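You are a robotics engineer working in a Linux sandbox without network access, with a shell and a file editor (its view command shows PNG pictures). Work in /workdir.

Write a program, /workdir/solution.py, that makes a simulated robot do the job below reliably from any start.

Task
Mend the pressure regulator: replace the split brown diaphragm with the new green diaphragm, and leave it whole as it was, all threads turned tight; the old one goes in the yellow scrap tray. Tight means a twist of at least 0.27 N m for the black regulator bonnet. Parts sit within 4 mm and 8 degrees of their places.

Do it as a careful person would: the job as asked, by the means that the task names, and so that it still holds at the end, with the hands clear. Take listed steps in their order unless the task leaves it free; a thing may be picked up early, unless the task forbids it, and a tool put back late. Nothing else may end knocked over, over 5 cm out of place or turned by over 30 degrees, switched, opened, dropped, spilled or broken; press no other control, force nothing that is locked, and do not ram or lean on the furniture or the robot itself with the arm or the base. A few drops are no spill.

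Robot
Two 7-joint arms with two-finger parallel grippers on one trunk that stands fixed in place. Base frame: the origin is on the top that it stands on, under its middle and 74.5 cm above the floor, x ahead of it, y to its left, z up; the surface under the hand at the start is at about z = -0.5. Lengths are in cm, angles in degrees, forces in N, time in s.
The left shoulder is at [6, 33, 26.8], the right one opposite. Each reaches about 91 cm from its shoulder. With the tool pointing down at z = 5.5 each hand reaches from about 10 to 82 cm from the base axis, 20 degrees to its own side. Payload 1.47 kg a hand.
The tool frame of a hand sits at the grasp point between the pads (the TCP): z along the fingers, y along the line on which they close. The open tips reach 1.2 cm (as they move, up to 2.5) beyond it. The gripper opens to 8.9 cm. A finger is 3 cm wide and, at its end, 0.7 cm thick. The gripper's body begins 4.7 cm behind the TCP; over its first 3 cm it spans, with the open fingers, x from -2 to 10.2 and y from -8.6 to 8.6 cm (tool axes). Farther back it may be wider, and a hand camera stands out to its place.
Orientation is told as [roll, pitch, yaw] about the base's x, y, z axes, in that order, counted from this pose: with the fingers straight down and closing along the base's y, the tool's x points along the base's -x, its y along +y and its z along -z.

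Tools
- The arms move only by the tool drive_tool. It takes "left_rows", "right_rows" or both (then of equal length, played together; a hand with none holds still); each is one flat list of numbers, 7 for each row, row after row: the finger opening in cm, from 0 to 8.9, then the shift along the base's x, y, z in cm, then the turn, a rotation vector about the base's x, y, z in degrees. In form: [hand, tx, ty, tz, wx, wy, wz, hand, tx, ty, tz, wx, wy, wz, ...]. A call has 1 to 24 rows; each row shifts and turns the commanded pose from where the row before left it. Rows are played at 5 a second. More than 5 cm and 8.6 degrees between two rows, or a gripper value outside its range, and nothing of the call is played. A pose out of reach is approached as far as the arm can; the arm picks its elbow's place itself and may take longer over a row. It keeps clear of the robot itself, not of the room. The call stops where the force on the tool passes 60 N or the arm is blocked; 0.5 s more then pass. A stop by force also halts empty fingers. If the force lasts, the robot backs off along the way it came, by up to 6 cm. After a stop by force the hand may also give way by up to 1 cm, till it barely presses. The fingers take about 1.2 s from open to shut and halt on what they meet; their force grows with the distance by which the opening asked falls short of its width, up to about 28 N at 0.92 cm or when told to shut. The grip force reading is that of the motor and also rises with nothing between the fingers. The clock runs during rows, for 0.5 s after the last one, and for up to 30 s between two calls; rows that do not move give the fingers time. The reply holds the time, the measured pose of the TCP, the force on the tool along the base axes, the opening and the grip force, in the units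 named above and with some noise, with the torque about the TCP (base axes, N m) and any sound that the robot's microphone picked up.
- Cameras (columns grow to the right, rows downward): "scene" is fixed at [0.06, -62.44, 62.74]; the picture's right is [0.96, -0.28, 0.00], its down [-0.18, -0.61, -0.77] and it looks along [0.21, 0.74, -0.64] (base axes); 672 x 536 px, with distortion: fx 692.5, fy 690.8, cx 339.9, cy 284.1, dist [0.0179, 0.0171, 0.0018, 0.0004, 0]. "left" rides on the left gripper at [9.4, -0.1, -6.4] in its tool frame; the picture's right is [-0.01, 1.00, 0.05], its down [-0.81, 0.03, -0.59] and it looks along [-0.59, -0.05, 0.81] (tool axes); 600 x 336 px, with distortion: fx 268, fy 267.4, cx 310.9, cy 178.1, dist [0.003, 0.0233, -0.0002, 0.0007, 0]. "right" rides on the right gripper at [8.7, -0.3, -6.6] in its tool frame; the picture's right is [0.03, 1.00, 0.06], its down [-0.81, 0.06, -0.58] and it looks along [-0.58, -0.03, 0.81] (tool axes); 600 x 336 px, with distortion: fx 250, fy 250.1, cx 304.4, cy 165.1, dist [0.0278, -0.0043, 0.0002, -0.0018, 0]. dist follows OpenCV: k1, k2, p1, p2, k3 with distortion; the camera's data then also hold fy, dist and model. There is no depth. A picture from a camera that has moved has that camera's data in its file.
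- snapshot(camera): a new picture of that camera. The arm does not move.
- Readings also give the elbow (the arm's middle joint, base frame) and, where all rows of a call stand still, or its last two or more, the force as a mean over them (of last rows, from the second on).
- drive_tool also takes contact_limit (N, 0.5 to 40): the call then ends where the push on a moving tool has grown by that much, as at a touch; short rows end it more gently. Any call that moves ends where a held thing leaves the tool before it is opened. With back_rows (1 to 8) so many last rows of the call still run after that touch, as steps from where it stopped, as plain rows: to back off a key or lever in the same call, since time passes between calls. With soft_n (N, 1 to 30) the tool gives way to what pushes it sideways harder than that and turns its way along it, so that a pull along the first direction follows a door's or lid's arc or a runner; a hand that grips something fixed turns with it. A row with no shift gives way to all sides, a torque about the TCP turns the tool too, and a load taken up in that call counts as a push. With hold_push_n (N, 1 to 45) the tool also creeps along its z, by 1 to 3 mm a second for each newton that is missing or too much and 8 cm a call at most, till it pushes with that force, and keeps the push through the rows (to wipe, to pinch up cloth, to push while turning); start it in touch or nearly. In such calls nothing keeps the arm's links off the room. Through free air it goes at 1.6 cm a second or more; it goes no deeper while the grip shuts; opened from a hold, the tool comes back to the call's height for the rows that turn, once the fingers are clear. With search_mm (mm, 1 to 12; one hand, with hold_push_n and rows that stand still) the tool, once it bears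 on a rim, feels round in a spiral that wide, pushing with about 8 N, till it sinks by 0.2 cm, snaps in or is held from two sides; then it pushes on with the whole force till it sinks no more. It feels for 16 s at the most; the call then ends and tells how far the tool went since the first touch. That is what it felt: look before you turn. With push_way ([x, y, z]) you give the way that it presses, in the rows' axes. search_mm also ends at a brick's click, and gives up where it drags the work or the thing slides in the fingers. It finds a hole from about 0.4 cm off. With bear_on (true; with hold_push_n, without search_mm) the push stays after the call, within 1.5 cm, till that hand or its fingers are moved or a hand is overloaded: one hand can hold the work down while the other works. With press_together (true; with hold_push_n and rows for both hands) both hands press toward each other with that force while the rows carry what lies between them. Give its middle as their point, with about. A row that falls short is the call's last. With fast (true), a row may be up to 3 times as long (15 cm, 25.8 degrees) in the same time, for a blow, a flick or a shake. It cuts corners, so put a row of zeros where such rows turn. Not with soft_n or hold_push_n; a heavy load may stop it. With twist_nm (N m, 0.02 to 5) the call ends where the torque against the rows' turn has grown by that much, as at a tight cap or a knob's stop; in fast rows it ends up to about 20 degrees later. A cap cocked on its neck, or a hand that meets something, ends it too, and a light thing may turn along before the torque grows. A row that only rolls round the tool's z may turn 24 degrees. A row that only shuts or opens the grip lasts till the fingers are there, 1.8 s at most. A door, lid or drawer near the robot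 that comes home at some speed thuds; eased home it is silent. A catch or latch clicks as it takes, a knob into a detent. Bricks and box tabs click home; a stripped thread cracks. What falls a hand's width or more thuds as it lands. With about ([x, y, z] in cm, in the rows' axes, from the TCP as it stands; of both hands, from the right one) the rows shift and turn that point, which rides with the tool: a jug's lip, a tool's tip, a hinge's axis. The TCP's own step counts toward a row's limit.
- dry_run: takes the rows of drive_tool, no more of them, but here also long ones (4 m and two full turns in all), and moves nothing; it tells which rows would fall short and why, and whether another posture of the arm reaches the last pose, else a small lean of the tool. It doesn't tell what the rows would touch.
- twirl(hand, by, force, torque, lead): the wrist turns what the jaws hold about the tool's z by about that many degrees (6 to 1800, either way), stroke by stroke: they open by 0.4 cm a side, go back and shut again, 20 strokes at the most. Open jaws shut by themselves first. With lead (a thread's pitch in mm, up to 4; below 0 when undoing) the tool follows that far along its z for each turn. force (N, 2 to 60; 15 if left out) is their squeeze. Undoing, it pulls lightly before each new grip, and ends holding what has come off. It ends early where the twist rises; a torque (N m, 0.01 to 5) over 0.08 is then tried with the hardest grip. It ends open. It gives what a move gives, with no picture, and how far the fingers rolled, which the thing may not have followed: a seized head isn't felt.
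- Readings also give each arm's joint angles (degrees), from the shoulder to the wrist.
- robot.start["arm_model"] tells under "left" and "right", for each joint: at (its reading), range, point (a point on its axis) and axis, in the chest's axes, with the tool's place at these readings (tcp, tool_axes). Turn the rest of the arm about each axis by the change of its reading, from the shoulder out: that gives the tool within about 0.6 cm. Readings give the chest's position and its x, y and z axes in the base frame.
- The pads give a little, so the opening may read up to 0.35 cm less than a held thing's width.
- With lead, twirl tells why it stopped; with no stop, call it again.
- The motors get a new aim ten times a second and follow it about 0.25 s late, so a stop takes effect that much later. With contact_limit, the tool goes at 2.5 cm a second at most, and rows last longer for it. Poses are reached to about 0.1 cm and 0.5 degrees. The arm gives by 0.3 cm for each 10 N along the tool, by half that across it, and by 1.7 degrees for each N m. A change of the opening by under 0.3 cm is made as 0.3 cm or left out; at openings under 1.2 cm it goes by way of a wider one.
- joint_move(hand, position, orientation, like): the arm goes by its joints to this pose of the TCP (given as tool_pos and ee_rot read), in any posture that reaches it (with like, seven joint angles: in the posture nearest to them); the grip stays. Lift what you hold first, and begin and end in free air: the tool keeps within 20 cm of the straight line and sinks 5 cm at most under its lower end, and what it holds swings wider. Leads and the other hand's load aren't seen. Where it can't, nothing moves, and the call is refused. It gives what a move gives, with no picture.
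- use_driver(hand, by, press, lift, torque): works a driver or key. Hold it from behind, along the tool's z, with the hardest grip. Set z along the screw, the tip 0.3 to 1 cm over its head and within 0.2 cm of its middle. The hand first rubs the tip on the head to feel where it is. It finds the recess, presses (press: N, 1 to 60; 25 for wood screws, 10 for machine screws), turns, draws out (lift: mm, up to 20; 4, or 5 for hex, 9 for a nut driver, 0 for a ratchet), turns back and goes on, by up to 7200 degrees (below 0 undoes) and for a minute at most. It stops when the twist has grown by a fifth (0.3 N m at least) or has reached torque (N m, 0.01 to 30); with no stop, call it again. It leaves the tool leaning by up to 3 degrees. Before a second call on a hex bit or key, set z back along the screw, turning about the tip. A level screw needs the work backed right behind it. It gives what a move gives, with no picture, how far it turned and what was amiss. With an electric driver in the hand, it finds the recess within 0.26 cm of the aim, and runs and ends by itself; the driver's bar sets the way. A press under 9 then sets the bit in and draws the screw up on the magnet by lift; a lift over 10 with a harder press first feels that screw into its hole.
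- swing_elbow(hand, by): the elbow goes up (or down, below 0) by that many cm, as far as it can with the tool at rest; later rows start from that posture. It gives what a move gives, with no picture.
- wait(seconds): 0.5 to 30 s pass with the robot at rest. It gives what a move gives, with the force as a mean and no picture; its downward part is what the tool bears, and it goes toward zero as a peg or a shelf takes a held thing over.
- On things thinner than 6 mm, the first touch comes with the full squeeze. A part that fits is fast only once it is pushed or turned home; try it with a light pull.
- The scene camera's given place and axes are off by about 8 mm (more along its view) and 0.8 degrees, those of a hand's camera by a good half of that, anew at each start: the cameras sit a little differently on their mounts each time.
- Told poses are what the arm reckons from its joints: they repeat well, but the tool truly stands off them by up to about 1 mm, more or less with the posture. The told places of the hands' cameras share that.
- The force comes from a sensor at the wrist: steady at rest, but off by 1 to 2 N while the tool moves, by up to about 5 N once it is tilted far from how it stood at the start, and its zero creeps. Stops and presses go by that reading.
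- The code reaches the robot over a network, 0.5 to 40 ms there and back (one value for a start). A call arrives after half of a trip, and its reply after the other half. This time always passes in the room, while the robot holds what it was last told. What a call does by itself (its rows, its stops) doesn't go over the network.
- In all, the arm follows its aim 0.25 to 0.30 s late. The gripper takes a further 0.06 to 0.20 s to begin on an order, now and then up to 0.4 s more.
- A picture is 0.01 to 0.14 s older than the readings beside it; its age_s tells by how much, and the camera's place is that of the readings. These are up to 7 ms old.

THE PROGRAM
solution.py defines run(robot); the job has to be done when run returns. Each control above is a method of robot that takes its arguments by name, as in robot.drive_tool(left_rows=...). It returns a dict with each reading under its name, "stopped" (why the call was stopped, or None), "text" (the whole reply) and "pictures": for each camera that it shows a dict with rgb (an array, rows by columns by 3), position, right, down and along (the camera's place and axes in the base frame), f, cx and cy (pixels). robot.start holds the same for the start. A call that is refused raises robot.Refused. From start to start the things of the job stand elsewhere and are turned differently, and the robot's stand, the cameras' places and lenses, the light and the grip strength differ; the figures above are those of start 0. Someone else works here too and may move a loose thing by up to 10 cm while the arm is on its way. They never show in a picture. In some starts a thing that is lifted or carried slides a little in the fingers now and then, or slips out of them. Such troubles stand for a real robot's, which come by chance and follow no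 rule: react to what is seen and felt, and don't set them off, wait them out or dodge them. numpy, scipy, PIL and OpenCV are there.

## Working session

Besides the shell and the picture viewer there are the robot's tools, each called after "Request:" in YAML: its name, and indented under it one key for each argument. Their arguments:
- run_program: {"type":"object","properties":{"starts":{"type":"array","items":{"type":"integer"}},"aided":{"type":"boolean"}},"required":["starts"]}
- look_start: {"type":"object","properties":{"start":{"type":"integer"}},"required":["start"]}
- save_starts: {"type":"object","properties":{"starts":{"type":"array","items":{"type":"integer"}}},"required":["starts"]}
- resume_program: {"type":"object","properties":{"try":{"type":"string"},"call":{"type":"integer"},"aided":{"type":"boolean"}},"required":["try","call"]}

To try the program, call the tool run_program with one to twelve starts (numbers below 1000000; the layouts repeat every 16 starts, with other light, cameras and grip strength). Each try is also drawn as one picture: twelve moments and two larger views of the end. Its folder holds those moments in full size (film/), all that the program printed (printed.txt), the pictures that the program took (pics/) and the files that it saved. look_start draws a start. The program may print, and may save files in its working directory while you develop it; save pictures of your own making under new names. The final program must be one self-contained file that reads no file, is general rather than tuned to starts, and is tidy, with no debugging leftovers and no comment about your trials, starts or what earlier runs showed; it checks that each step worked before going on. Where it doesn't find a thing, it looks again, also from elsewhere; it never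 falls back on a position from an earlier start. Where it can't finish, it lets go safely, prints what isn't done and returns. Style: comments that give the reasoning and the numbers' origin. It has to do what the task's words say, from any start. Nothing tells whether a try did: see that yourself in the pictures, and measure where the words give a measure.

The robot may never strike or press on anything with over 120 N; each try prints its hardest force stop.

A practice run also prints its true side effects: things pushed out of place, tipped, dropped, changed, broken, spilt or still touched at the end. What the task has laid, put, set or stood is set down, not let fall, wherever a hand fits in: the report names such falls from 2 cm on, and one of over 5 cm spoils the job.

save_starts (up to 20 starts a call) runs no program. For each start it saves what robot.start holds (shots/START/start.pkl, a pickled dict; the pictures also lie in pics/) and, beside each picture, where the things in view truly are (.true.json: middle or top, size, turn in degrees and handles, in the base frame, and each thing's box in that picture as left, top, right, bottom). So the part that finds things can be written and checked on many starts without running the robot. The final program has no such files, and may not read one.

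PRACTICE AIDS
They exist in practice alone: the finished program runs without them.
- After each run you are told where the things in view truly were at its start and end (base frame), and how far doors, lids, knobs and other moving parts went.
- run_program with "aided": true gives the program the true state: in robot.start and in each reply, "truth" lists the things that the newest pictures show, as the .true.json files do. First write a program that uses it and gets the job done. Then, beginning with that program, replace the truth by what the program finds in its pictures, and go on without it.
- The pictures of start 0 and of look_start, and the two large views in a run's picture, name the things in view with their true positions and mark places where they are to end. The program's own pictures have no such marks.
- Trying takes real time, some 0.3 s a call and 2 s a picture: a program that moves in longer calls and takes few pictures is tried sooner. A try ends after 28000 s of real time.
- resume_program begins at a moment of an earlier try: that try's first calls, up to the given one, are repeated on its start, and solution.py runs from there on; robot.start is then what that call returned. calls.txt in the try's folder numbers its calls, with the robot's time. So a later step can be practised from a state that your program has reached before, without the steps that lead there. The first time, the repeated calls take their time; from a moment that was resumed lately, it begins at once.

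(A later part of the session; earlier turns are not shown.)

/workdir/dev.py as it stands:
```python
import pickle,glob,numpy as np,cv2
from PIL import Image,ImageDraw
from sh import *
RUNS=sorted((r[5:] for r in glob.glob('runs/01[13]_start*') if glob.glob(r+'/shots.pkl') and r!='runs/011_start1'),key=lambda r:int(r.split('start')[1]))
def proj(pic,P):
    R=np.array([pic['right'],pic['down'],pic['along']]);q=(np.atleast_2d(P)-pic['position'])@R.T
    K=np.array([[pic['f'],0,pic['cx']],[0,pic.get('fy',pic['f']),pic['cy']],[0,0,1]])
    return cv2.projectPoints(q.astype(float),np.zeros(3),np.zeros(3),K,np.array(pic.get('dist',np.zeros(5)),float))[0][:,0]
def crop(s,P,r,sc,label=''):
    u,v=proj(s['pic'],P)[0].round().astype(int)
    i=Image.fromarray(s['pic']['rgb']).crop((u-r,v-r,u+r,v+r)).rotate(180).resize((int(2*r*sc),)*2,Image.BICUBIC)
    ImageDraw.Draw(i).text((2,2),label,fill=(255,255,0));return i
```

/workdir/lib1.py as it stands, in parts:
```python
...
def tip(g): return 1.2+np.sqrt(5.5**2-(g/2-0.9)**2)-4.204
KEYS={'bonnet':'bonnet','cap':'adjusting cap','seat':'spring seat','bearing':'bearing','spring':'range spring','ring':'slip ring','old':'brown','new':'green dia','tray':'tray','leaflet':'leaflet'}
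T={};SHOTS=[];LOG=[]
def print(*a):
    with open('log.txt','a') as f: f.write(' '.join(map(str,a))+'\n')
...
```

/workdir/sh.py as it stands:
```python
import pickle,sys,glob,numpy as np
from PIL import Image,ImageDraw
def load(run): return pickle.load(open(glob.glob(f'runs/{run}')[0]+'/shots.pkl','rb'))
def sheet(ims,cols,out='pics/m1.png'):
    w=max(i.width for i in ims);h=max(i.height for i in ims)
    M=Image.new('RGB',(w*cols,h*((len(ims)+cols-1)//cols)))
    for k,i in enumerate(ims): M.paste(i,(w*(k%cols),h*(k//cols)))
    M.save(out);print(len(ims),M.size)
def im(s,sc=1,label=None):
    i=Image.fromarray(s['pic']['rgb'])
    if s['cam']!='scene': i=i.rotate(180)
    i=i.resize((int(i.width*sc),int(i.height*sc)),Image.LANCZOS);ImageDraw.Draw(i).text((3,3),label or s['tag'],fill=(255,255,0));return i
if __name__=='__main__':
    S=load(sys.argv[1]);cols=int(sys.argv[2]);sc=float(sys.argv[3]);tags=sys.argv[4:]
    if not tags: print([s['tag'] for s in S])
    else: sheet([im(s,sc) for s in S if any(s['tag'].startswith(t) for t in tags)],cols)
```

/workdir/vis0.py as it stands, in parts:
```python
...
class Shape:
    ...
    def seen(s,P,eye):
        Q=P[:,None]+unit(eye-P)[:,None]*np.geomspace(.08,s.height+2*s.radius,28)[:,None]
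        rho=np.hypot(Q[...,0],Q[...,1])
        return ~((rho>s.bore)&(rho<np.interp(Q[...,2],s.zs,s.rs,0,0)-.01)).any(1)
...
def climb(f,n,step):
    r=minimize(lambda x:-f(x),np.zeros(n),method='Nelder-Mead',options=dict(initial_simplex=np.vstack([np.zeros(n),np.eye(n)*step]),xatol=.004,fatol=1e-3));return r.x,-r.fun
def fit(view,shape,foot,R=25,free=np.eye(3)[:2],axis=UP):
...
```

```bash
cd /workdir && python -c "
import pickle
d=pickle.load(open('shots/0/start.pkl','rb'))
for h in('left','right'):print(d['arm_model'][h]['range'])
print(d.keys(), d['pictures']['left'].keys())"
cat > c1_see.py <<'E'
"""Replace the diaphragm of a pressure regulator.

The regulator is a stack of round parts on one upright axis: diaphragm, slip
ring, spring, spring seat with its thrust bearing, and the screwed bonnet with
its red cap. One arm takes the stack down onto the mat, lays the old diaphragm
in the tray and builds the stack up again on the new one.

Each step is chosen from where the parts were last seen, so a part that slips or
is moved by someone is simply found again and dealt with from where it lies.

Lengths are in cm, angles in degrees, forces in N and twists in N m.
"""
from collections import namedtuple
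from functools import cached_property
from itertools import product

import cv2
import numpy as np
from scipy import ndimage
from scipy.optimize import least_squares, minimize
from scipy.spatial import cKDTree
from scipy.spatial.transform import Rotation

UP = np.array([0.0, 0.0, 1.0])


class Snag(Exception):
    """A step did not work out. After another look it may be tried again."""


def unit(v):
    return v / np.linalg.norm(v, axis=-1, keepdims=True)


def wrap(angle):
    return (angle + 180) % 360 - 180


def sin(angle):
    return np.sin(np.radians(angle))


def cos(angle):
    return np.cos(np.radians(angle))


def heading(v):
    return np.degrees(np.arctan2(v[1], v[0]))


def tilt(axis):
    return np.degrees(np.arccos(np.clip(axis[2], -1, 1)))


def direction(towards, tilted=90):
    return np.array([sin(tilted) * cos(towards), sin(tilted) * sin(towards), cos(tilted)])


def apart(a, b):
    """Distance as seen from above."""
    return np.linalg.norm(np.asarray(a)[..., :2] - np.asarray(b)[..., :2], axis=-1)


def at_height(point, z):
    return np.array([point[0], point[1], z], float)


def frame(axis, towards=(0.6, 0.7, 0.3)):
    """Rows x, y, z of a frame with z along the axis and x on the side of `towards`."""
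    y = unit(np.cross(axis, towards) + 1e-9)
    return np.array([np.cross(y, axis), y, axis])


def circle(radius, z, spacing):
    angles = np.linspace(0, 360, int(2 * np.pi * radius / spacing) + 4, endpoint=False)
    return np.c_[radius * cos(angles), radius * sin(angles), np.full(len(angles), z)]


def block(x, y, z, spacing=0.4):
    """Points that fill the box with these three ranges."""
    axes = [np.linspace(a, b, int((b - a) / spacing) + 2) for a, b in (x, y, z)]
    return np.stack(np.meshgrid(*axes), -1).reshape(-1, 3)


# ------------------------------------------------------------------ pictures

# Colours as regions of a = ln(R/G), b = ln(G/B), which shadows leave alone. With
# the white balanced, (a, b) is near (1.05, 0.15) for the cap, (-0.75, 0.35) for
# the green rubber, (0.3, 0.3) for the brown, (0.2, 1.05) for spring and tray and
# (0.1, 0.4) for brass. The limits lie about half way to grey.
COLOURS = {
    "red": lambda a, b: (a > 0.55) & (b < 0.7 * a),
    "green": lambda a, b: (a < -0.25) & (b - a > 0.55) & (b > 0),
    "brown": lambda a, b: (a > 0.13) & (a < 0.7) & (a > 0.55 * b) & (b > 0.05),
    "yellow": lambda a, b: (b > 0.55) & (abs(a - 0.18 * b) < 0.2),
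    "brass": lambda a, b: (b > 0.17) & (b < 0.9) & (abs(a - 0.2 * b) < 0.15),
    "grey": lambda a, b: (abs(a - 0.03) < 0.14) & (abs(b - 0.06) < 0.2),
}


class View:
    """One picture, freed of distortion, and the camera that took it."""

    def __init__(self, picture, error=np.zeros(6), white=np.ones(3)):
        self.focal = np.array([picture["f"], picture.get("fy", picture["f"])], float)
        self.centre = np.array([picture["cx"], picture["cy"]], float)
        self.size = np.array(picture["rgb"].shape[1::-1])
        lens = np.vstack([np.c_[np.diag(self.focal), self.centre], UP])
        maps = cv2.initUndistortRectifyMap(
            lens, np.array(picture.get("dist", np.zeros(5)), float), None, lens,
            tuple(self.size), cv2.CV_32FC1)
        self.rgb = cv2.remap(np.float32(picture["rgb"] / white), *maps, cv2.INTER_LINEAR,
                             borderMode=cv2.BORDER_REPLICATE)
        self.told_eye = np.array(picture["position"], float)
        self.told_axes = np.array([picture[k] for k in ("right", "down", "along")], float)
        self.correct(error)

    def correct(self, error):
        """Allow for the camera's mounting error: a shift and a turn in its own axes."""
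        self.eye = self.told_eye + error[:3] @ self.told_axes
        self.axes = Rotation.from_rotvec(error[3:], degrees=True).as_matrix() @ self.told_axes
        return self

    def pixels(self, points):
        q = (points - self.eye) @ self.axes.T
        return q[..., :2] / np.maximum(q[..., 2:], 0.1) * self.focal + self.centre

    def shows(self, points, margin=0):
        px = self.pixels(points)
        return ((px >= margin) & (px <= self.size - 1 - margin)).all(-1)

    def rays(self, px):
        return unit((px - self.centre) / self.focal @ self.axes[:2] + self.axes[2])

    def on_level(self, px, z):
        ray = self.rays(px)
        return self.eye + ray * (z - self.eye[2]) / ray[..., 2:]

    def pixels_per_cm(self, point):
        return self.focal[0] / max((point - self.eye) @ self.axes[2], 1)

    def sample(self, image, points):
        """The image's values where the points fall; 0 outside of it."""
        return ndimage.map_coordinates(
            image, np.moveaxis(self.pixels(points)[..., ::-1], -1, 0), order=1)

    @cached_property
    def hues(self):
        """The two log ratios that COLOURS is made of; the 3 calms the grain of black."""
        r, g, b = cv2.split(np.log(cv2.GaussianBlur(self.rgb, (0, 0), 0.8) + 3))
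        return r - g, g - b

    @cached_property
    def pale(self):
        """Clearly lighter than the surroundings, which tells white and steel from black."""
        grey = np.uint8(self.rgb.mean(2).clip(0, 255))
        return grey > 1.15 * cv2.medianBlur(grey, 41) + 4

    def mask(self, colour):
        mask = COLOURS[colour](*self.hues)
        return mask & self.pale if colour == "grey" else mask

    def blobs(self, colour):
        """(middle, length, breadth), in pixels, of each patch of this colour."""
        mask = cv2.morphologyEx(np.uint8(self.mask(colour)), cv2.MORPH_CLOSE, np.ones((3, 3)))
        rims, family = cv2.findContours(mask, cv2.RETR_CCOMP, cv2.CHAIN_APPROX_SIMPLE)
        boxes = [cv2.minAreaRect(rim) for i, rim in enumerate(rims) if family[0, i, 3] < 0]
        return [(np.array(middle), max(sides) + 1, min(sides) + 1)
                for middle, sides, _ in boxes if min(sides) >= 2]

    @cached_property
    def edges(self):
        """Edges as complex numbers: the angle is twice the gradient's, so that light on
        dark and dark on light count alike, and the size is near 1 on any edge that
        stands out of the grain, whatever the light."""
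        image = cv2.GaussianBlur(self.rgb, (0, 0), 0.7)
        grey = image.mean(2, keepdims=True)
        image = grey + 2 * (image - grey)  # a change of colour says more than one of shade
        slope = cv2.Sobel(image, cv2.CV_32F, 1, 0) + 1j * cv2.Sobel(image, cv2.CV_32F, 0, 1)
        power = np.float32((abs(slope) ** 2).sum(2))
        strongest = cv2.dilate(power, np.ones((5, 5)))
        return np.complex64((slope ** 2).sum(2) / (strongest + 6 * np.median(power) + 1))

    @cached_property
    def soft_edges(self):
        """Blurred edges, which draw in an outline from a few pixels off."""
        return 2 * ndimage.gaussian_filter(self.edges, 1.8)

    def trace(self, points, tangents):
        """For each point of an outline, the weight that makes an edge along it count +1."""
        along = (self.pixels(points + 0.01 * tangents) - self.pixels(points)) @ [1, 1j]
        weights = -np.conj(along ** 2) / (abs(along) + 1e-12)
        return weights / abs(weights).sum()

    def match(self, points, tangents):
        """Roughly the share of an outline that lies on edges; near 0 on clutter."""
        return float((self.sample(self.edges, points) * self.trace(points, tangents)).real.sum())

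    def slide(self, points, tangents, reach, soft=False):
        """The shift in pixels, up to `reach` each way, that suits an outline best, and its match."""
        reach = int(reach) + 1
        edges = np.pad(self.soft_edges if soft else self.edges, 2 * reach)
        shown = self.shows(points, -reach)
        total = np.zeros((2 * reach + 1,) * 2, np.complex64)
        for (u, v), weight in zip(np.int32(self.pixels(points[shown]).round()),
                                  np.complex64(self.trace(points, tangents)[shown])):
            total += weight * edges[v + reach:v + 3 * reach + 1, u + reach:u + 3 * reach + 1]
        row, column = np.unravel_index(total.real.argmax(), total.shape)
        return np.array([column, row]) - reach, float(total.real.max())


def crossing(views, pixels, near):
    """The point nearest to one ray from each view; `near` settles what they leave open."""
    left, right = 1e-3 * np.eye(3), 1e-3 * near
    for view, px in zip(views, pixels):
        across = np.eye(3) - np.outer(view.rays(px), view.rays(px))
        left, right = left + across, right + across @ view.eye
    return np.linalg.solve(left, right)


# --------------------------------------------------------------------- parts

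# A part's pose is the middle of its underside and the direction of its axis.
Pose = namedtuple("Pose", "foot axis")

# The parts' forms, measured in close pictures of a regulator that stands
# REGULATOR_HEIGHT high; all of them scale with its height.
#   tiers   (top, lower radius, upper radius) from the foot up
#   bore    radius of the hole through it
#   colour  what it is spotted by; patch: that colour's height on it, and its size
#   seat    height of its foot above the table when it is in its place
#   grips   (width, lowest, highest): the stretches of it that the pads may hold,
#           the first for taking it from above, the last for when it has fallen over
#   rests   the tilts at which it lies still on a flat top
Form = namedtuple("Form", "tiers bore colour patch seat grips rests")
REGULATOR_HEIGHT = 12.9
DIAPHRAGM = Form([(0.25, 1.83, 1.83), (0.35, 1.02, 1.02), (1.45, 0.55, 0.55)], 0,
                 "green", (0.25, 3.6), 5.3, [(1.1, 0.6, 1.5), (3.68, 0, 0.25)], (0, 135, 180))
FORMS = {
    "old diaphragm": DIAPHRAGM._replace(colour="brown"),
    "new diaphragm": DIAPHRAGM,
    "slip ring": Form([(1.05, 1.82, 1.82)], 1.44,
                      "grey", (0.7, 3.6), 5.5, [(3.68, 0.4, 1.0)], (0, 90)),
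    "spring": Form([(3.2, 0.92, 0.92)], 0.61,
                   "yellow", (1.6, 3.0), 5.65, [(1.92, 1.65, 3.3)], (0, 90)),
    "spring seat": Form([(0.65, 0.55, 0.55), (1.35, 1.12, 1.12), (1.75, 0.92, 0.92),
                         (2.15, 0.92, 0.92), (3.4, 0.35, 0.35)], 0,
                        "brass", (1.6, 2.3), 8.4, [(2.24, 0.7, 1.4)], (0, 103)),
    "bonnet": Form([(2.0, 2.45, 2.45), (2.9, 2.45, 1.74), (6.3, 1.74, 1.74), (8.12, 1.35, 1.35)], 0,
                   "red", (7.3, 2.9), 4.7, [(3.5, 3.9, 6.3)], (0, 99)),
}
# The cap on its own. Its edge is chamfered, so the outline ends just under its top.
CAP = Form([(1.8, 1.35, 1.35)], 0, "red", (1.0, 2.9), 11.02, [], (0,))
# A part in plain view matches its outline by 0.33 to 0.7; clutter stays under this.
GOOD_MATCH = 0.25


class Part:
    """A solid of revolution, and where it was last seen."""

    def __init__(self, name, form, scale):
        self.name, self.colour, self.rests = name, form.colour, form.rests
        tiers = scale * np.array(form.tiers)
        self.tiers = np.c_[np.r_[0, tiers[:-1, 0]], tiers]
        self.height, self.radius = tiers[-1, 0], tiers[:, 1].max()
        self.bore, self.seat = scale * form.bore, scale * form.seat
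        self.patch_height, self.patch_size = scale * np.array(form.patch)
        self.grips = scale * np.array(form.grips)
        self.profile = self.tiers[:, :2].ravel(), self.tiers[:, 2:].ravel()
        rims = set(zip(*self.profile))
        if self.bore:
            rims |= {(0, self.bore), (self.height, self.bore)}
        self.rims = np.vstack([circle(r, z, 0.2) for z, r in sorted(rims)])
        self.pose = None

    def middle(self, pose=None):
        foot, axis = pose or self.pose
        return foot + axis * self.height / 2

    def around(self, middle, axis):
        """The pose with this middle. Either end of a plain tube serves as its foot."""
        if self.bore and axis[2] < 0:
            axis = -axis
        return Pose(middle - axis * self.height / 2, axis)

    def surface(self, pose):
        heights = np.linspace(0, self.height, int(self.height / 0.4) + 2)
        rings = [circle(np.interp(z, *self.profile), z, 0.4) for z in heights]
        return pose.foot + np.vstack(rings + [self.rims]) @ frame(pose.axis)

    def outline(self, pose, view):
        """Points on the rims and flanks that the camera sees, with their tangents."""
        axes = frame(pose.axis, view.eye - pose.foot)
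        eye = axes @ (view.eye - pose.foot)
        points, tangents = [self.rims], [unit(np.cross(UP, self.rims))]
        for bottom, top, lower, upper in self.tiers:
            slope = (upper - lower) / (top - bottom)
            x = (lower + slope * (eye[2] - bottom)) / max(eye[0], 1e-6)  # where sight grazes it
            if abs(x) < 1:
                z = np.arange(bottom + 0.1, top, 0.2)
                r = lower + slope * (z - bottom)
                for y in np.sqrt(1 - x * x) * np.array([1, -1]):
                    points.append(np.c_[r * x, r * y, z])
                    tangents.append(np.tile([slope * x, slope * y, 1], (len(z), 1)))
        points, tangents = np.vstack(points), np.vstack(tangents)
        steps = np.geomspace(0.08, self.height + 2 * self.radius, 28)[:, None]
        sight = points[:, None] + unit(eye - points)[:, None] * steps
        r = np.hypot(sight[..., 0], sight[..., 1])
        hidden = ((r > self.bore) & (r < np.interp(sight[..., 2], *self.profile, 0, 0) - 0.01)).any(1)
        return pose.foot + points[~hidden] @ axes, tangents[~hidden] @ axes

    def match(self, pose, view):
        """How well the picture shows the part in this pose; 0 if its colour is missing."""
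        points, tangents = self.outline(pose, view)
        area = np.zeros(view.rgb.shape[:2], np.uint8)
        cv2.fillConvexPoly(area, cv2.convexHull(np.int32(view.pixels(points))), 1)
        coloured = COLOURS[self.colour](*(hue[area > 0] for hue in view.hues))
        return view.match(points, tangents) if coloured.sum() > 0.06 * len(coloured) else 0.0

    def slide(self, pose, views, reach, soft=False):
        """Shift a pose by up to `reach` to where the outline fits best in each view."""
        middle = self.middle(pose)
        shifts, matches = zip(*(
            view.slide(*self.outline(pose, view), reach * view.pixels_per_cm(middle), soft)
            for view in views))
        pixels = [view.pixels(middle) + shift for view, shift in zip(views, shifts)]
        if len(views) == 1:
            middle = views[0].on_level(pixels[0], middle[2])
        else:
            middle = crossing(views, pixels, middle)
        return np.mean(matches), self.around(middle, pose.axis)

    def refine(self, pose, views, shifts=np.eye(3), tilting=False):
        """Fit a nearly right pose to a fraction of a pixel, moving it along `shifts` only.
        Returns the match in the poorest view, and the pose."""
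        for soft in (True, False, False) if tilting else (False, False):
            middle = self.middle(pose)
            turns = frame(pose.axis)[:2 * tilting] / max(self.radius, self.height / 2)
            outlines = [self.outline(pose, view) for view in views]
            weights = [view.trace(*outline) for view, outline in zip(views, outlines)]

            def motion(x):
                return x[:len(shifts)] @ shifts, cv2.Rodrigues(x[len(shifts):] @ turns)[0]

            def misfit(x):
                shift, turn = motion(x)
                return -sum(
                    (weight @ view.sample(view.soft_edges if soft else view.edges,
                                          (points - middle) @ turn.T + middle + shift)).real
                    for view, (points, _), weight in zip(views, outlines, weights))

            count = len(shifts) + len(turns)
            simplex = np.eye(count + 1, count, -1) * (0.2 if soft else 0.08)
            best = minimize(misfit, simplex[0], method="Nelder-Mead",
                            options={"initial_simplex": simplex, "xatol": 0.005, "fatol": 0.002})
            shift, turn = motion(best.x)
            pose = self.around(middle + shift, turn @ pose.axis)
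        return min(self.match(pose, view) for view in views), pose

    def fit_any_way_up(self, patch, views):
        """The best match and pose for a part whose coloured patch is near this point."""
        guesses = []
        for tilted in (*self.rests, 25, 60):  # the last two: propped on something
            for towards in range(0, 360, 20 if tilted > 60 else 45) if tilted % 180 else [0]:
                axis = direction(towards, tilted)
                pose = Pose(patch - axis * self.patch_height, axis)
                guesses.append(self.slide(pose, views, 1.6, soft=True))
        upright, others = guesses[0], sorted(guesses[1:], key=lambda guess: -guess[0])
        fits = [self.refine(pose, views, tilting=True) for _, pose in [upright] + others[:6]]
        return max(fits, key=lambda fit: fit[0])

    def leads(self, views, heights, slack):
        """Places where patches of this part's colour and size line up between the views,
        to within `slack`, best agreed first."""
        sightings = []
        for i, view in enumerate(views):
            for (px, length, breadth), z in product(view.blobs(self.colour), heights):
                point = view.on_level(px, z)
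                size = self.patch_size * view.pixels_per_cm(point)
                if 0.5 * size < length < 1.9 * size and breadth > 0.25 * size:
                    sightings.append((i, point, view.rays(px)))
        if not sightings:
            return []
        source, points, rays = map(np.array, zip(*sightings))
        votes = -1e-3 * points[:, 2]  # of equals the lowest: things lie on the table
        for i in set(source):
            misses = np.cross((points - views[i].eye)[:, None], np.unique(rays[source == i], axis=0))
            votes += np.exp(-(misses ** 2).sum(-1).min(1) / slack ** 2)
        leads = []
        for k in np.argsort(-votes):
            if all(np.linalg.norm(np.cross(lead - points[k], rays[k])) > 1.5 for _, lead in leads):
                leads.append((votes[k], points[k]))
        return leads
E
cat > t6.py <<'E'
from dev import *
from c1_see import *
import time
CAL=pickle.load(open('cal.pkl','rb'))
def white(x):
    if x['cam']=='scene':return np.ones(3)
    v=View(x['pic']);R=Rotation.from_euler('xyz',x['rot'],degrees=True).as_matrix()@np.diag([-1,1,-1])
    px=v.pixels(x['p']+np.array([[a,sg*(x['gap']/2+.3),z] for a in(-.5,0,.5,1) for sg in(1,-1) for z in np.linspace(-1.5,.5,8)])@R.T).round().astype(int).clip(0,[599,335])
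    c=np.median(cv2.blur(v.rgb,(5,5))[px[:,1],px[:,0]],0);return c/c.mean()
if __name__=='__main__':
  for r in RUNS:
    S=load(r);fix,A,z0,s=CAL[r];st=pickle.load(open('shots/%s/start.pkl'%r.split('start')[1],'rb'))
    W={x['cam']:white(x) for x in S[:4]}
    V=[View(x['pic'],white=W[x['cam']]) for x in S[:4]]+[View(st['pictures'][c],white=W[c]) for c in('left','right')]
    N=[x['T']['new']['centre'] for x in S if 'new' in x['T']][0]
    print(r,'cap',[(round(v,1),round(apart(p,A),1)) for v,p in Part('cap',CAP,1.05).leads(V,[11,12,13,14],2)[:3]],'new',[(round(v,1),round(apart(p,N),1)) for v,p in Part('n',DIAPHRAGM,1.05).leads(V,[-.2],2)[:3]])
E
python t6.py | sed 's/np.float64//g; s/[()]//g'
```

```text
[[-175.0, 175.0], [-116.0, 118.0], [-175.0, 175.0], [-3.0, 181.0], [-175.0, 175.0], [-95.0, 178.0], [-175.0, 175.0]]
[[-175.0, 175.0], [-116.0, 118.0], [-175.0, 175.0], [-3.0, 181.0], [-175.0, 175.0], [-95.0, 178.0], [-175.0, 175.0]]
dict_keys(['stopped', 'text', 'time', 'left_tool_pos', 'left_ee_rot', 'left_wrist_force', 'left_wrist_torque', 'left_finger_gap', 'left_gripper_force', 'left_joint angles', 'left_elbow', 'right_tool_pos', 'right_ee_rot', 'right_wrist_force', 'right_wrist_torque', 'right_finger_gap', 'right_gripper_force', 'right_joint angles', 'right_elbow', 'chest position', 'chest axes', 'pictures', 'arm_model']) dict_keys(['position', 'right', 'down', 'along', 'f', 'cx', 'cy', 'fy', 'dist', 'model', 'age_s', 'rgb'])
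011_start0 cap [5.4, 0.3, 5.3, 30.0, 4.2, 1.5] new [3.0, 0.2, 1.0, 119.0]
013_start1 cap [3.9, 25.8, 3.8, 0.6, 1.9, 29.8] new [3.6, 0.7, 1.0, 43.7, 1.0, 97.2]
011_start2 cap [4.0, 0.2, 3.0, 1.8, 2.0, 29.9] new [2.8, 1.0, 1.5, 102.8, 1.4, 103.8]
011_start3 cap [4.2, 0.1, 3.0, 1.5, 1.7, 19.8] new [2.9, 1.0, 2.6, 0.9, 1.0, 85.1]
013_start4 cap [4.0, 0.7, 1.6, 34.2, 1.5, 2.4] new [3.9, 1.1, 1.5, 2.6, 1.0, 97.1]
013_start5 cap [4.2, 0.7, 4.0, 22.4, 2.8, 1.1] new [3.3, 0.4, 2.6, 1.6, 1.4, 3.2]
013_start6 cap [4.9, 0.2, 3.9, 23.6, 1.8, 11.9] new [4.9, 0.3, 1.0, 115.3, 1.0, 62.2]
013_start7 cap [5.6, 0.8, 4.7, 27.2, 2.1, 18.1] new [2.7, 0.5, 1.0, 71.8, 1.0, 70.9]
013_start8 cap [5.9, 0.2, 3.0, 26.8, 2.2, 17.7] new [1.9, 1.0, 1.0, 73.2, 1.0, 72.9]
013_start9 cap [3.7, 0.2, 2.9, 25.4, 2.7, 30.3] new [2.6, 0.5, 1.0, 119.6, 1.0, 109.7]
013_start10 cap [5.4, 25.6, 4.6, 0.2, 2.0, 14.0] new [3.6, 0.8]
013_start11 cap [4.8, 0.1, 2.8, 23.5, 2.0, 64.4] new [5.8, 0.3, 1.0, 89.7, 1.0, 94.6]
013_start12 cap [5.7, 0.3, 2.7, 28.3, 2.0, 11.6] new [5.5, 0.4, 1.0, 63.2, 1.0, 62.0]
013_start13 cap [5.5, 14.8, 3.6, 0.5, 1.8, 18.0] new [2.5, 0.7, 1.3, 112.8, 1.3, 115.4]
013_start14 cap [5.7, 24.5, 4.7, 0.3, 2.7, 29.5] new [4.7, 0.4, 3.5, 1.5, 1.0, 41.6]
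```

```bash
cd /workdir && cat > c2_arm.py <<'E'


# ----------------------------------------------------------------------- arms

BASES = {"left": np.array([6.0, 33.0, 0.0]), "right": np.array([6.0, -33.0, 0.0])}
WIDE_OPEN = 8.9
# The wrist's twist is counted from where the camera is on the side of the arm's own base.
# The last joint ends 5 degrees short of that either way; this range keeps well off it.
TWISTS = range(30, 331, 15)
# With the fingertips on the table, the camera meets it beyond the first of these
# pitches, and the wrist beyond the second.
LOWEST_PITCH, HIGHEST_PITCH = -35, 66


def fingertip(opening):
    """How far the tips reach beyond the TCP: they swing on 5.5 cm links, from 1.2 wide
    open to 2.5 at an opening of 1.8."""
    return np.sqrt(5.5 ** 2 - (opening / 2 - 0.9) ** 2) - 3.0


class Stance(namedtuple("Stance", "position yaw pitch", defaults=[0])):
    """A pose of the hand. In its own axes the fingers point along -z and close along y,
    and the camera stands out towards -x."""

    @property
    def rotation(self):
        return Rotation.from_euler("yz", [self.pitch, self.yaw], degrees=True)

    def shifted(self, shift):
        return self._replace(position=self.position + shift)

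    def at_height(self, z):
        return self._replace(position=at_height(self.position, z))

    def spheres(self, opening):
        """Centres and radii of balls that fill the fingers, gripper, camera and wrist."""
        tip, pad = -fingertip(opening), opening / 2
        half = [(x, pad + 0.35, tip + z, 0.45) for x in (-1.1, 0, 1.1) for z in (0.45, 1.2)]
        half += [(x, pad + 0.7, tip + z, 0.8) for x in (-0.8, 0.8) for z in (2.3, 3.5)]
        half += [(0, pad + 1.8, tip + 5.2, 1.9), (0, pad + 2.8, tip + 7.2, 2.2),
                 (0, 2.8, 7.2, 2.8), (0, 1.5, 11, 4.6)]
        balls = np.vstack([half, np.array(half) * [1, -1, 1, 1], (0, 0, 7.2, 2.8), (0, 0, 17, 6),
                           (0, 0, 25, 8), (-9.8, 0, 7.2, 2.7), (-6, 0, 9, 1.8)])
        return self.position + self.rotation.apply(balls[:, :3]), balls[:, 3]


class Arm:
    """One arm with its gripper and camera."""

    def __init__(self, robot, side):
        self.robot, self.side, self.base = robot, side, BASES[side]
        self.sign = 1 if side == "right" else -1  # the two are mirror images
        self.opening = WIDE_OPEN
        self.camera_error = np.zeros(6)
        self.white = None
        self.read(robot.start)

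    def read(self, reply):
        position, self.angles, self.force, self.torque, self.gap, self.joints = (
            np.array(reply[f"{self.side}_{name}"], float) for name in
            ("tool_pos", "ee_rot", "wrist_force", "wrist_torque", "finger_gap", "joint angles"))
        self.stance = Stance(position, self.angles[2], self.angles[1])

    def look(self):
        picture = self.robot.snapshot(camera=self.side)["pictures"][self.side]
        if self.white is None:  # the fingers are a neutral black, and always in view
            view = View(picture)
            on_fingers = block((-1, 0.5), (-1, 1), (-0.5, 1.5))
            on_fingers[:, 1] = np.copysign(self.gap / 2 + 0.3, on_fingers[:, 1])
            on_fingers = self.stance.position + self.stance.rotation.apply(on_fingers)
            u, v = np.int32(view.pixels(on_fingers).clip(0, view.size - 1)).T
            black = np.median(cv2.blur(view.rgb, (5, 5))[v, u], axis=0) + 3
            self.white = black / black.mean()
        return View(picture, self.camera_error, self.white)

    def bearing(self, point):
        return heading(point - self.base)

    def twist(self, stance):
        return self.sign * (self.bearing(stance.position) - stance.yaw) % 360

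    def stance_at(self, point, twist, pitch=0):
        point = np.array(point, float)
        return Stance(point, self.bearing(point) - self.sign * twist, pitch)

    def way(self, start, goal, step, turn_step=8.4):
        """Stances from start to goal, turning the way round that the wrist allows."""
        shift, tip = goal.position - start.position, goal.pitch - start.pitch
        turn = (wrap(self.bearing(goal.position) - self.bearing(start.position))
                - self.sign * (self.twist(goal) - self.twist(start)))
        count = int(max(np.linalg.norm(shift) / step, np.hypot(turn, tip) / turn_step)) + 1
        return [Stance(start.position + k * shift, start.yaw + k * turn, start.pitch + k * tip)
                for k in np.linspace(0, 1, count + 1)]

    def rows(self, stances):
        """Rows through these stances. The first starts from the measured pose, so that it
        makes up for what the arm is off by."""
        position = self.stance.position
        rotation = Rotation.from_euler("xyz", self.angles, degrees=True)
        rows = []
        for stance in stances:
            turn = (stance.rotation * rotation.inv()).as_rotvec(degrees=True)
            rows.append([self.opening, *(stance.position - position), *turn])
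            position, rotation = stance.position, stance.rotation
        return rows

    def play(self, rows, **limits):
        """Play rows; returns why they stopped early, or None."""
        for first in range(0, len(rows), 24):
            flat = np.ravel(rows[first:first + 24]).astype(float).tolist()
            reply = self.robot.drive_tool(**{f"{self.side}_rows": flat}, **limits)
            self.read(reply)
            if reply["stopped"]:
                return reply["stopped"]
        return None

    def reaches(self, route):
        stances = [stance for start, goal in zip([self.stance] + route, route)
                   for stance in self.way(start, goal, 30, 75)[1:]]
        try:
            reply = self.robot.dry_run(**{f"{self.side}_rows": np.ravel(self.rows(stances)).tolist()})
        except self.robot.Refused:
            return False
        return "fall short" not in reply["text"]

    def move(self, goal, step=3.0, **limits):
        """Go through free air to a stance."""
        stopped = self.play(self.rows(self.way(self.stance, goal, step, 7.5)[1:]), **limits)
        if stopped or np.linalg.norm(self.stance.position - goal.position) > 0.6:
            raise Snag(stopped or "the arm fell short")

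    def settle(self, goal):
        """Go to a stance close by, to within 0.25 mm; one move alone leaves up to 1 mm."""
        for _ in range(4):
            self.move(goal, 0.5)
            if apart(self.stance.position, goal.position) < 0.025:
                break

    def touch(self, goal):
        """Creep towards a stance and tell whether something was met. A stop takes 0.3 s,
        which at this pace is 2 mm, or 6 N more."""
        rows = self.rows(self.way(self.stance, goal, 0.14)[1:])
        return bool(self.play(rows, contact_limit=2.5))

    def nudge(self, up=0.0, turn=0.0):
        """One small step, then two rows at rest, over which force and torque are averaged."""
        still = [self.opening, 0, 0, 0, 0, 0, 0]
        self.play([[self.opening, 0, 0, up, 0, 0, turn], still, still])

    def roll(self, angle, step=24, **limits):
        """Turn the upright hand about its own axis, anticlockwise as seen from above."""
        count = int(np.ceil(abs(angle) / step))
        return self.play([[self.opening, 0, 0, 0, 0, 0, angle / count]] * count, **limits)

    def set_opening(self, opening):
        self.opening = opening
        self.play([[opening, 0, 0, 0, 0, 0, 0]])

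    def swing_to(self, goal):
        """Go high through free air into the plain posture: elbow up, and all links in one
        upright plane. It leaves every joint the most room."""
        upper, fore = 29.77, 35.12  # shoulder to elbow to wrist, from the arm model
        wrist = goal.position + goal.rotation.apply(24.7 * UP)
        out, up = apart(wrist, self.base) - 7.6, wrist[2] - 26.8
        span = np.clip(np.hypot(out, up), fore - upper + 1, fore + upper - 1)
        elbow, lift = np.degrees(np.arccos([(upper ** 2 + fore ** 2 - span ** 2) / (2 * upper * fore),
                                            (upper ** 2 + span ** 2 - fore ** 2) / (2 * upper * span)]))
        shoulder = heading((up, out)) - lift - 10.2  # 10.2 and 22.9: the links are cranked
        like = [self.sign * self.bearing(goal.position), shoulder, 0, 202.9 - elbow, 0,
                elbow - 22.9 - shoulder, self.twist(goal) - 180]
        try:
            self.read(self.robot.joint_move(
                hand=self.side, position=goal.position.tolist(),
                orientation=[0.0, float(goal.pitch), float(wrap(goal.yaw))],
                like=[float(angle) for angle in like]))
        except self.robot.Refused:
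            self.move(goal)
E
cat > c3_job.py <<'E'


# ---------------------------------------------------------------------- bench

NOMINAL_TABLE = -0.5  # give or take 1 cm, until it has been touched
HIGH = 37.0  # the leaflets, the tallest things here, stand under 30 cm high
# The map of the table: cells of half a centimetre, as far as the arms reach.
CELL = 0.5
GRID = np.stack(np.meshgrid(np.arange(-10, 80, CELL), np.arange(-75, 75, CELL), [0.0],
                            indexing="ij"), -1)[:, :, 0]
TRAY_RIM, TRAY_FLOOR = 2.2, 0.4
Tray = namedtuple("Tray", "middle yaw half_sides")


def turned(points, yaw):
    return Rotation.from_euler("z", yaw, degrees=True).apply(points)


def rectangle(half_x, half_y, z):
    """Points on a level rectangle's sides, with their tangents."""
    corners = np.array([(1, 1, 1), (-1, 1, 1), (-1, -1, 1), (1, -1, 1)]) * [half_x, half_y, z]
    sides = np.roll(corners, -1, 0) - corners
    points = corners[:, None] + sides[:, None] * np.linspace(0, 1, 25)[:, None]
    return points.reshape(-1, 3), unit(sides).repeat(25, 0)


def opened(mask, radius):
    """What is left of a map's regions where a disc of this radius fits in."""
    disc = cv2.getStructuringElement(cv2.MORPH_ELLIPSE, (2 * int(radius / CELL) + 1,) * 2)
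    return cv2.morphologyEx(np.uint8(mask), cv2.MORPH_OPEN, disc)


def from_above(views, masks, z):
    """For each cell at this height, the share of the views showing it whose mask is set there."""
    cells = GRID + z * UP
    votes = sum(view.sample(np.float32(mask), cells) for view, mask in zip(views, masks))
    return votes / np.maximum(sum(view.shows(cells) for view in views), 1)


def find_mat(views, table):
    """The cells of bare blue mat. What stands on it hides some of it from each view, but
    only its own footprint from all of them."""
    masks = [(a + b < -0.2) & (a > -0.6) & (b < 0.05) for a, b in (view.hues for view in views)]
    labels, count = ndimage.label(opened(from_above(views, masks, table) > 0.35, 1))
    if not count:
        raise Snag("the mat was not found")
    return labels == 1 + np.bincount(labels.ravel())[1:].argmax()


def find_tray(views, table):
    """The yellow patch of about 11 by 8 cm, or None. Tape, hose and spring are too thin,
    and a stricter yellow parts it from a yellowish table top."""
    for strictness in (0.55, 0.7, 0.85):
        masks = [view.mask("yellow") & (view.hues[1] > strictness) for view in views]
        yellow = from_above(views, masks, table + TRAY_RIM * 0.7) > 0.45
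        labels, count = ndimage.label(opened(ndimage.binary_fill_holes(opened(yellow, 0.5)), 2))
        for label in range(1, count + 1):
            cells = GRID[labels == label]
            middle, sides, yaw = cv2.minAreaRect(np.float32(cells[:, :2]))
            if 9 < max(sides) < 14 and 6.5 < min(sides) < 11 and yellow[labels == label].mean() > 0.7:
                return Tray(at_height(middle, table + TRAY_FLOOR), yaw, np.array(sides) / 2)
    return None


def find_cap(views, mat):
    """Where the regulator's red cap is, or None. The leaflet shows pictures of it at a
    like height, but only the real one has the black bonnet under it and mat all round."""
    def likelihood(lead):
        votes, point = lead
        bonnet = point + np.vstack([circle(1.6, -3, 1), circle(2.2, -5.5, 1)])
        seeing = [view for view in views if view.shows(bonnet).all()]
        dark = [(view.sample(view.rgb[..., 1], bonnet) < 0.6 * view.rgb.mean()).mean()
                for view in seeing]
        round_it = mat[abs(apart(GRID, point) - 9.5) < 1]
        return min(votes, 3) * np.mean(dark or [0]) * round_it.sum() / max(len(round_it), 1)

    leads = [lead for lead in Part("cap", CAP, 1).leads(views, range(11, 15), 2) if lead[0] > 1.5]
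    best = max(leads, key=likelihood, default=None)
    return best[1] if best and likelihood(best) > 0.5 else None


class Bench:
    """What stands where, and how much room that leaves for the hand."""

    def __init__(self, origin, scale, yaw, mat, tray):
        self.origin, self.table, self.scale = origin, origin[2], scale  # origin: the axis' foot
        self.mat, self.tray = mat, tray
        self.parts = [Part(name, form, scale) for name, form in FORMS.items()]
        regulator = np.vstack([
            block((-4.3, 4.3), (-7.1, 7.1), (0.5, 0.5)),  # plate
            block((-2.7, 2.7), (-2.7, 2.7), (0.5, 4.6)),  # body
            block((-0.9, 0.9), (-6.6, 5.5), (1.8, 3.5)),  # hose fittings
            block((-4.6, -2.7), (-1.8, 1.8), (1.0, 4.3)),  # gauge, on the robot's side
            circle(2.1, 5.2, 0.4), circle(2.1, 5.6, 0.4)])  # threaded neck
        robot = [circle(7 if z < 11 else 4, z, 1) for z in range(40)]
        robot += [base + circle(9 if z < 2 else 7, z, 1)
                  for base in BASES.values() for z in range(40)]
        self.fixed = np.vstack([origin + scale * turned(regulator, yaw), *robot])
        self.fixed = np.vstack([self.fixed, self.leaflet()])

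    def leaflet(self):
        """Points that fill whatever else covers a large piece of the mat. It is taken to
        rise like the leaflet's stand, at 60 degrees from its edge nearest the robot."""
        hull = np.zeros(self.mat.shape, np.uint8)
        cv2.fillConvexPoly(hull, cv2.convexHull(cv2.findNonZero(np.uint8(self.mat))), 1)
        known = cKDTree(np.vstack([self.fixed, self.tray_points(filled=True)])[:, :2])
        covered = (hull > 0) & ~self.mat & (GRID[..., 0] > self.origin[0])
        covered[covered] = known.query(GRID[covered][:, :2])[0] > 1.5
        covered = opened(covered, 3) > 0
        depth = np.zeros(covered.shape)
        for row in range(1, len(depth)):
            depth[row] = (depth[row - 1] + CELL) * covered[row]
        cells, heights = GRID[::2, ::2], 1.75 * depth[::2, ::2]
        return np.vstack([cells[heights > max(z - 1, 0)] + (self.table + z) * UP for z in range(29)])

    def tray_points(self, filled=False):
        x, y = self.tray.half_sides
        walls = [rectangle(x, y, z)[0] for z in np.linspace(0, TRAY_RIM - TRAY_FLOOR, 4)]
        points = block((-x, x), (-y, y), (0, 0)) if filled else np.vstack(walls)
        return self.tray.middle + turned(points, self.tray.yaw)

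    def points(self, but):
        others = [part.surface(part.pose) for part in self.parts if part is not but]
        return np.vstack([self.fixed, self.tray_points(), *others])

    def gauge(self, but=None):
        """A function that tells the least room round the hand over some stances."""
        tree = cKDTree(self.points(but))

        def room(stances, opening):
            centres, radii = map(np.concatenate, zip(*(s.spheres(opening) for s in stances)))
            return (tree.query(centres, eps=0.02, distance_upper_bound=12)[0] - radii).min()
        return room

    def home(self, part):
        return Pose(self.origin + part.seat * UP, UP)

    def on_regulator(self, part):
        middle = part.middle()
        return apart(middle, self.origin) < 4 * self.scale and middle[2] > self.table + 4.3 * self.scale

    def at_home(self, part):
        """The task allows 4 mm and 8 degrees; the rest is left for the measurement."""
        off = np.linalg.norm(part.middle() - part.middle(self.home(part)))
        return off < 0.3 and tilt(part.pose.axis) < 7

    def in_tray(self, part):
        offset = turned(part.middle() - self.tray.middle, -self.tray.yaw)
        return (abs(offset[:2]) < self.tray.half_sides - 1.5).all() and offset[2] < 1.6

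    def ceiling(self, but=None):
        """The height above which things pass over the regulator and all the parts."""
        tops = [part.pose.foot[2] + part.height for part in self.parts if part is not but]
        return max(tops + [self.table + 8.2 * self.scale]) + 1.8

    def free_spots(self, part):
        """Places on the mat to stand a part, the roomy ones near the regulator first."""
        border = ndimage.distance_transform_edt(self.mat)[::4, ::4] * CELL
        spots = GRID[::4, ::4][border > part.radius + 1.5] + self.table * UP
        taken = np.vstack([self.points(part), self.tray_points(filled=True)])
        room = cKDTree(taken[:, :2]).query(spots[:, :2])[0] - part.radius
        merit = np.minimum(room, 3.5 + 0.4 * part.height) - 0.3 * apart(spots, self.origin)
        return [spots[k] for k in np.argsort(-merit) if room[k] > 2]


# ------------------------------------------------------------------------ job

# How a part is to be taken: the hand's stance, the part's width there, the opening to
# come down with, and the part's pose in the hand's own axes once it is held.
Grasp = namedtuple("Grasp", "stance width opening held")
EASY_TWIST = 60  # the camera beside the arm and on the robot's side, away from the leaflet
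STROKE = 240  # of screwing: between the twists 60 and 300
TIGHT = 0.27
ALLOWED_SNAGS = 14


def comfort(point, side):
    """How far a point on the table lies inside the region where this arm works freely:
    not folded up, not stretched, not at the other arm's foot, not behind the trunk."""
    base, other = BASES[side], BASES[side] * [1, -1, 1]
    past_trunk = apart(np.linspace(base, point, 30), np.zeros(2)).min()
    return min(apart(point, base) - 12, 70 - apart(point, base),
               apart(point, other) - 16, past_trunk - 5)


class Job:
    def __init__(self, robot):
        self.robot = robot
        self.arms = [Arm(robot, "left"), Arm(robot, "right")]
        self.arm = self.bench = None
        self.held = None  # (part, grasp)
        self.tight = False

    # ---- getting to know the bench

    def sweep(self, arm, places):
        """Pictures from high up. A pitch of 30 turns the camera straight down."""
        views = []
        for x, y in places:
            arm.move(arm.stance_at((x, y, HIGH), 35, pitch=30), 4)
            views.append(arm.look())
        return views

    def survey(self):
        """Find the cap, the new diaphragm, the tray and the mat, to a centimetre or so."""
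        for arm in self.arms:
            arm.move(arm.stance.at_height(max(HIGH, arm.stance.position[2])))
        for arm in self.arms:
            arm.swing_to(arm.stance_at((34, arm.base[1], HIGH + 3), 35))
        views = []
        for places in ([(28, 8), (42, 20), (42, 44), (30, 32)], [(38, 4), (22, 14), (34, 58), (36, 34)]):
            for arm in self.arms:
                views += self.sweep(arm, [(x, -arm.sign * y) for x, y in places])
            mat = find_mat(views, NOMINAL_TABLE)
            cap, tray = find_cap(views, mat), find_tray(views, NOMINAL_TABLE)
            discs = [point for votes, point in Part("", DIAPHRAGM, 1).leads(views, [NOMINAL_TABLE], 2)
                     if votes > 1.5 and any(view.sample(np.float32(view.hues[0] > -0.1), point[None])
                                            for view in views)]
            if cap is not None and tray and discs:
                return views, mat, cap, tray, discs[0]
        raise Snag("the regulator, the tray and the new diaphragm were not all found")

    def choose_arm(self, points):
        """The arm that reaches all these points best does the work; the other stands back."""
        idle, self.arm = sorted(self.arms, key=lambda arm: min(
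            6, *(comfort(point, arm.side) for point in points)))
        idle.swing_to(idle.stance_at(idle.base + 40 * direction(-110 * idle.sign) + 52 * UP, 90))

    def calibrate(self, point):
        """Look at the cap from all round. Only the camera's true mounting makes all the
        views agree, so they give both that and the top of the cap, to about 0.3 mm."""
        arm, cap = self.arm, Part("cap", CAP, 1.05)
        top = point + (cap.height - cap.patch_height) * UP
        arm.move(arm.stance_at(at_height(top, HIGH), EASY_TWIST))
        arm.swing_to(arm.stance)
        views, pixels = [], []
        for shift, twist, pitch in (
                ((0, 0, 13), 60, 0), ((0, 5, 9), 60, 0), ((3, 0, 6), 60, 25), ((0, 0, 6), 60, -20),
                ((0, 0, 4), 60, 0), ((0, 0, 4), 180, 0), ((0, 0, 4), 300, 0), ((0, -5, 9), 240, 0)):
            stance = arm.stance_at(top, twist, pitch)
            arm.move(stance.shifted(turned(shift, stance.yaw)))
            view = arm.look()
            _, pose = cap.slide(Pose(top - cap.height * UP, UP), [view], 3, soft=True)
            match, pose = cap.refine(cap.slide(pose, [view], 0.3)[1], [view])
            if match < 0.4:  # the cap's plain outline matches by 0.5 and more
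                continue
            views.append(view)
            pixels.append(view.pixels(pose.foot + cap.height * UP))

            def misfit(x):  # in standard errors: 0.4 px; mounting 4 mm, 0.5 degrees; survey 1.5 cm
                seen = [v.correct(x[:6]).pixels(x[6:]) for v in views]
                return np.r_[np.ravel(np.subtract(seen, pixels)) / 0.4, x[:3] / 0.4, x[3:6] / 0.5,
                             (x[6:] - point - UP) / 1.5]

            fit = least_squares(misfit, np.r_[arm.camera_error, top])
            arm.camera_error, top = fit.x[:6], fit.x[6:]
        if len(views) < 6 or abs(fit.fun[:-9]).max() > 6:
            raise Snag("the views of the red cap do not agree")
        return [view.correct(arm.camera_error) for view in views], top

    def feel_table(self):
        """The table's height, by a touch of the shut fingers on the bare mat."""
        arm, bench = self.arm, self.bench
        stances = [arm.stance_at(spot + (fingertip(0) + 2) * UP, twist)
                   for spot in bench.free_spots(bench.parts[-1])[:20] for twist in TWISTS[2::4]]
        room = bench.gauge()
        stance = next((s for s in stances if comfort(s.position, arm.side) > 8
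                       and room([s.shifted(-3 * UP)], 0) > 1 and self.route(s, 0)), None)
        if not stance:
            raise Snag("there is no free place on the mat")
        self.go_over(stance, 0)
        arm.move(stance, 0.5, contact_limit=5)
        if not arm.touch(stance.shifted(-4 * UP)):
            raise Snag("the table was not felt")
        return arm.stance.position[2] - fingertip(0)

    def set_up(self):
        views, mat, cap, tray, disc = self.survey()
        self.choose_arm([cap, tray.middle, disc])
        close_views, top = self.calibrate(cap)

        def bench_at(table):
            origin = at_height(top, table)
            scale = (top[2] - table) / (CAP.seat + CAP.tiers[0][0])
            points, tangents = rectangle(4.3 * scale, 7.1 * scale, 0.5)  # the regulator's plate
            yaw = max(range(-90, 90, 2), key=lambda yaw: sum(
                view.slide(origin + turned(points, yaw), turned(tangents, yaw), 6)[1]
                for view in close_views))
            bench = Bench(origin, scale, yaw, mat, tray)
            for part in bench.parts:
                part.pose = bench.home(part)
            bench.parts[1].pose = Pose(at_height(disc, table), UP)
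            return bench

        self.bench = bench_at(NOMINAL_TABLE)
        self.bench = bench_at(self.feel_table())

    # ---- getting about

    def over(self, stance, opening):
        """This stance, raised till the hand and what it holds pass over all the parts."""
        part, hang = None, fingertip(opening) + 0.5 * (abs(stance.pitch) > 5)
        if self.held:
            part, grasp = self.held
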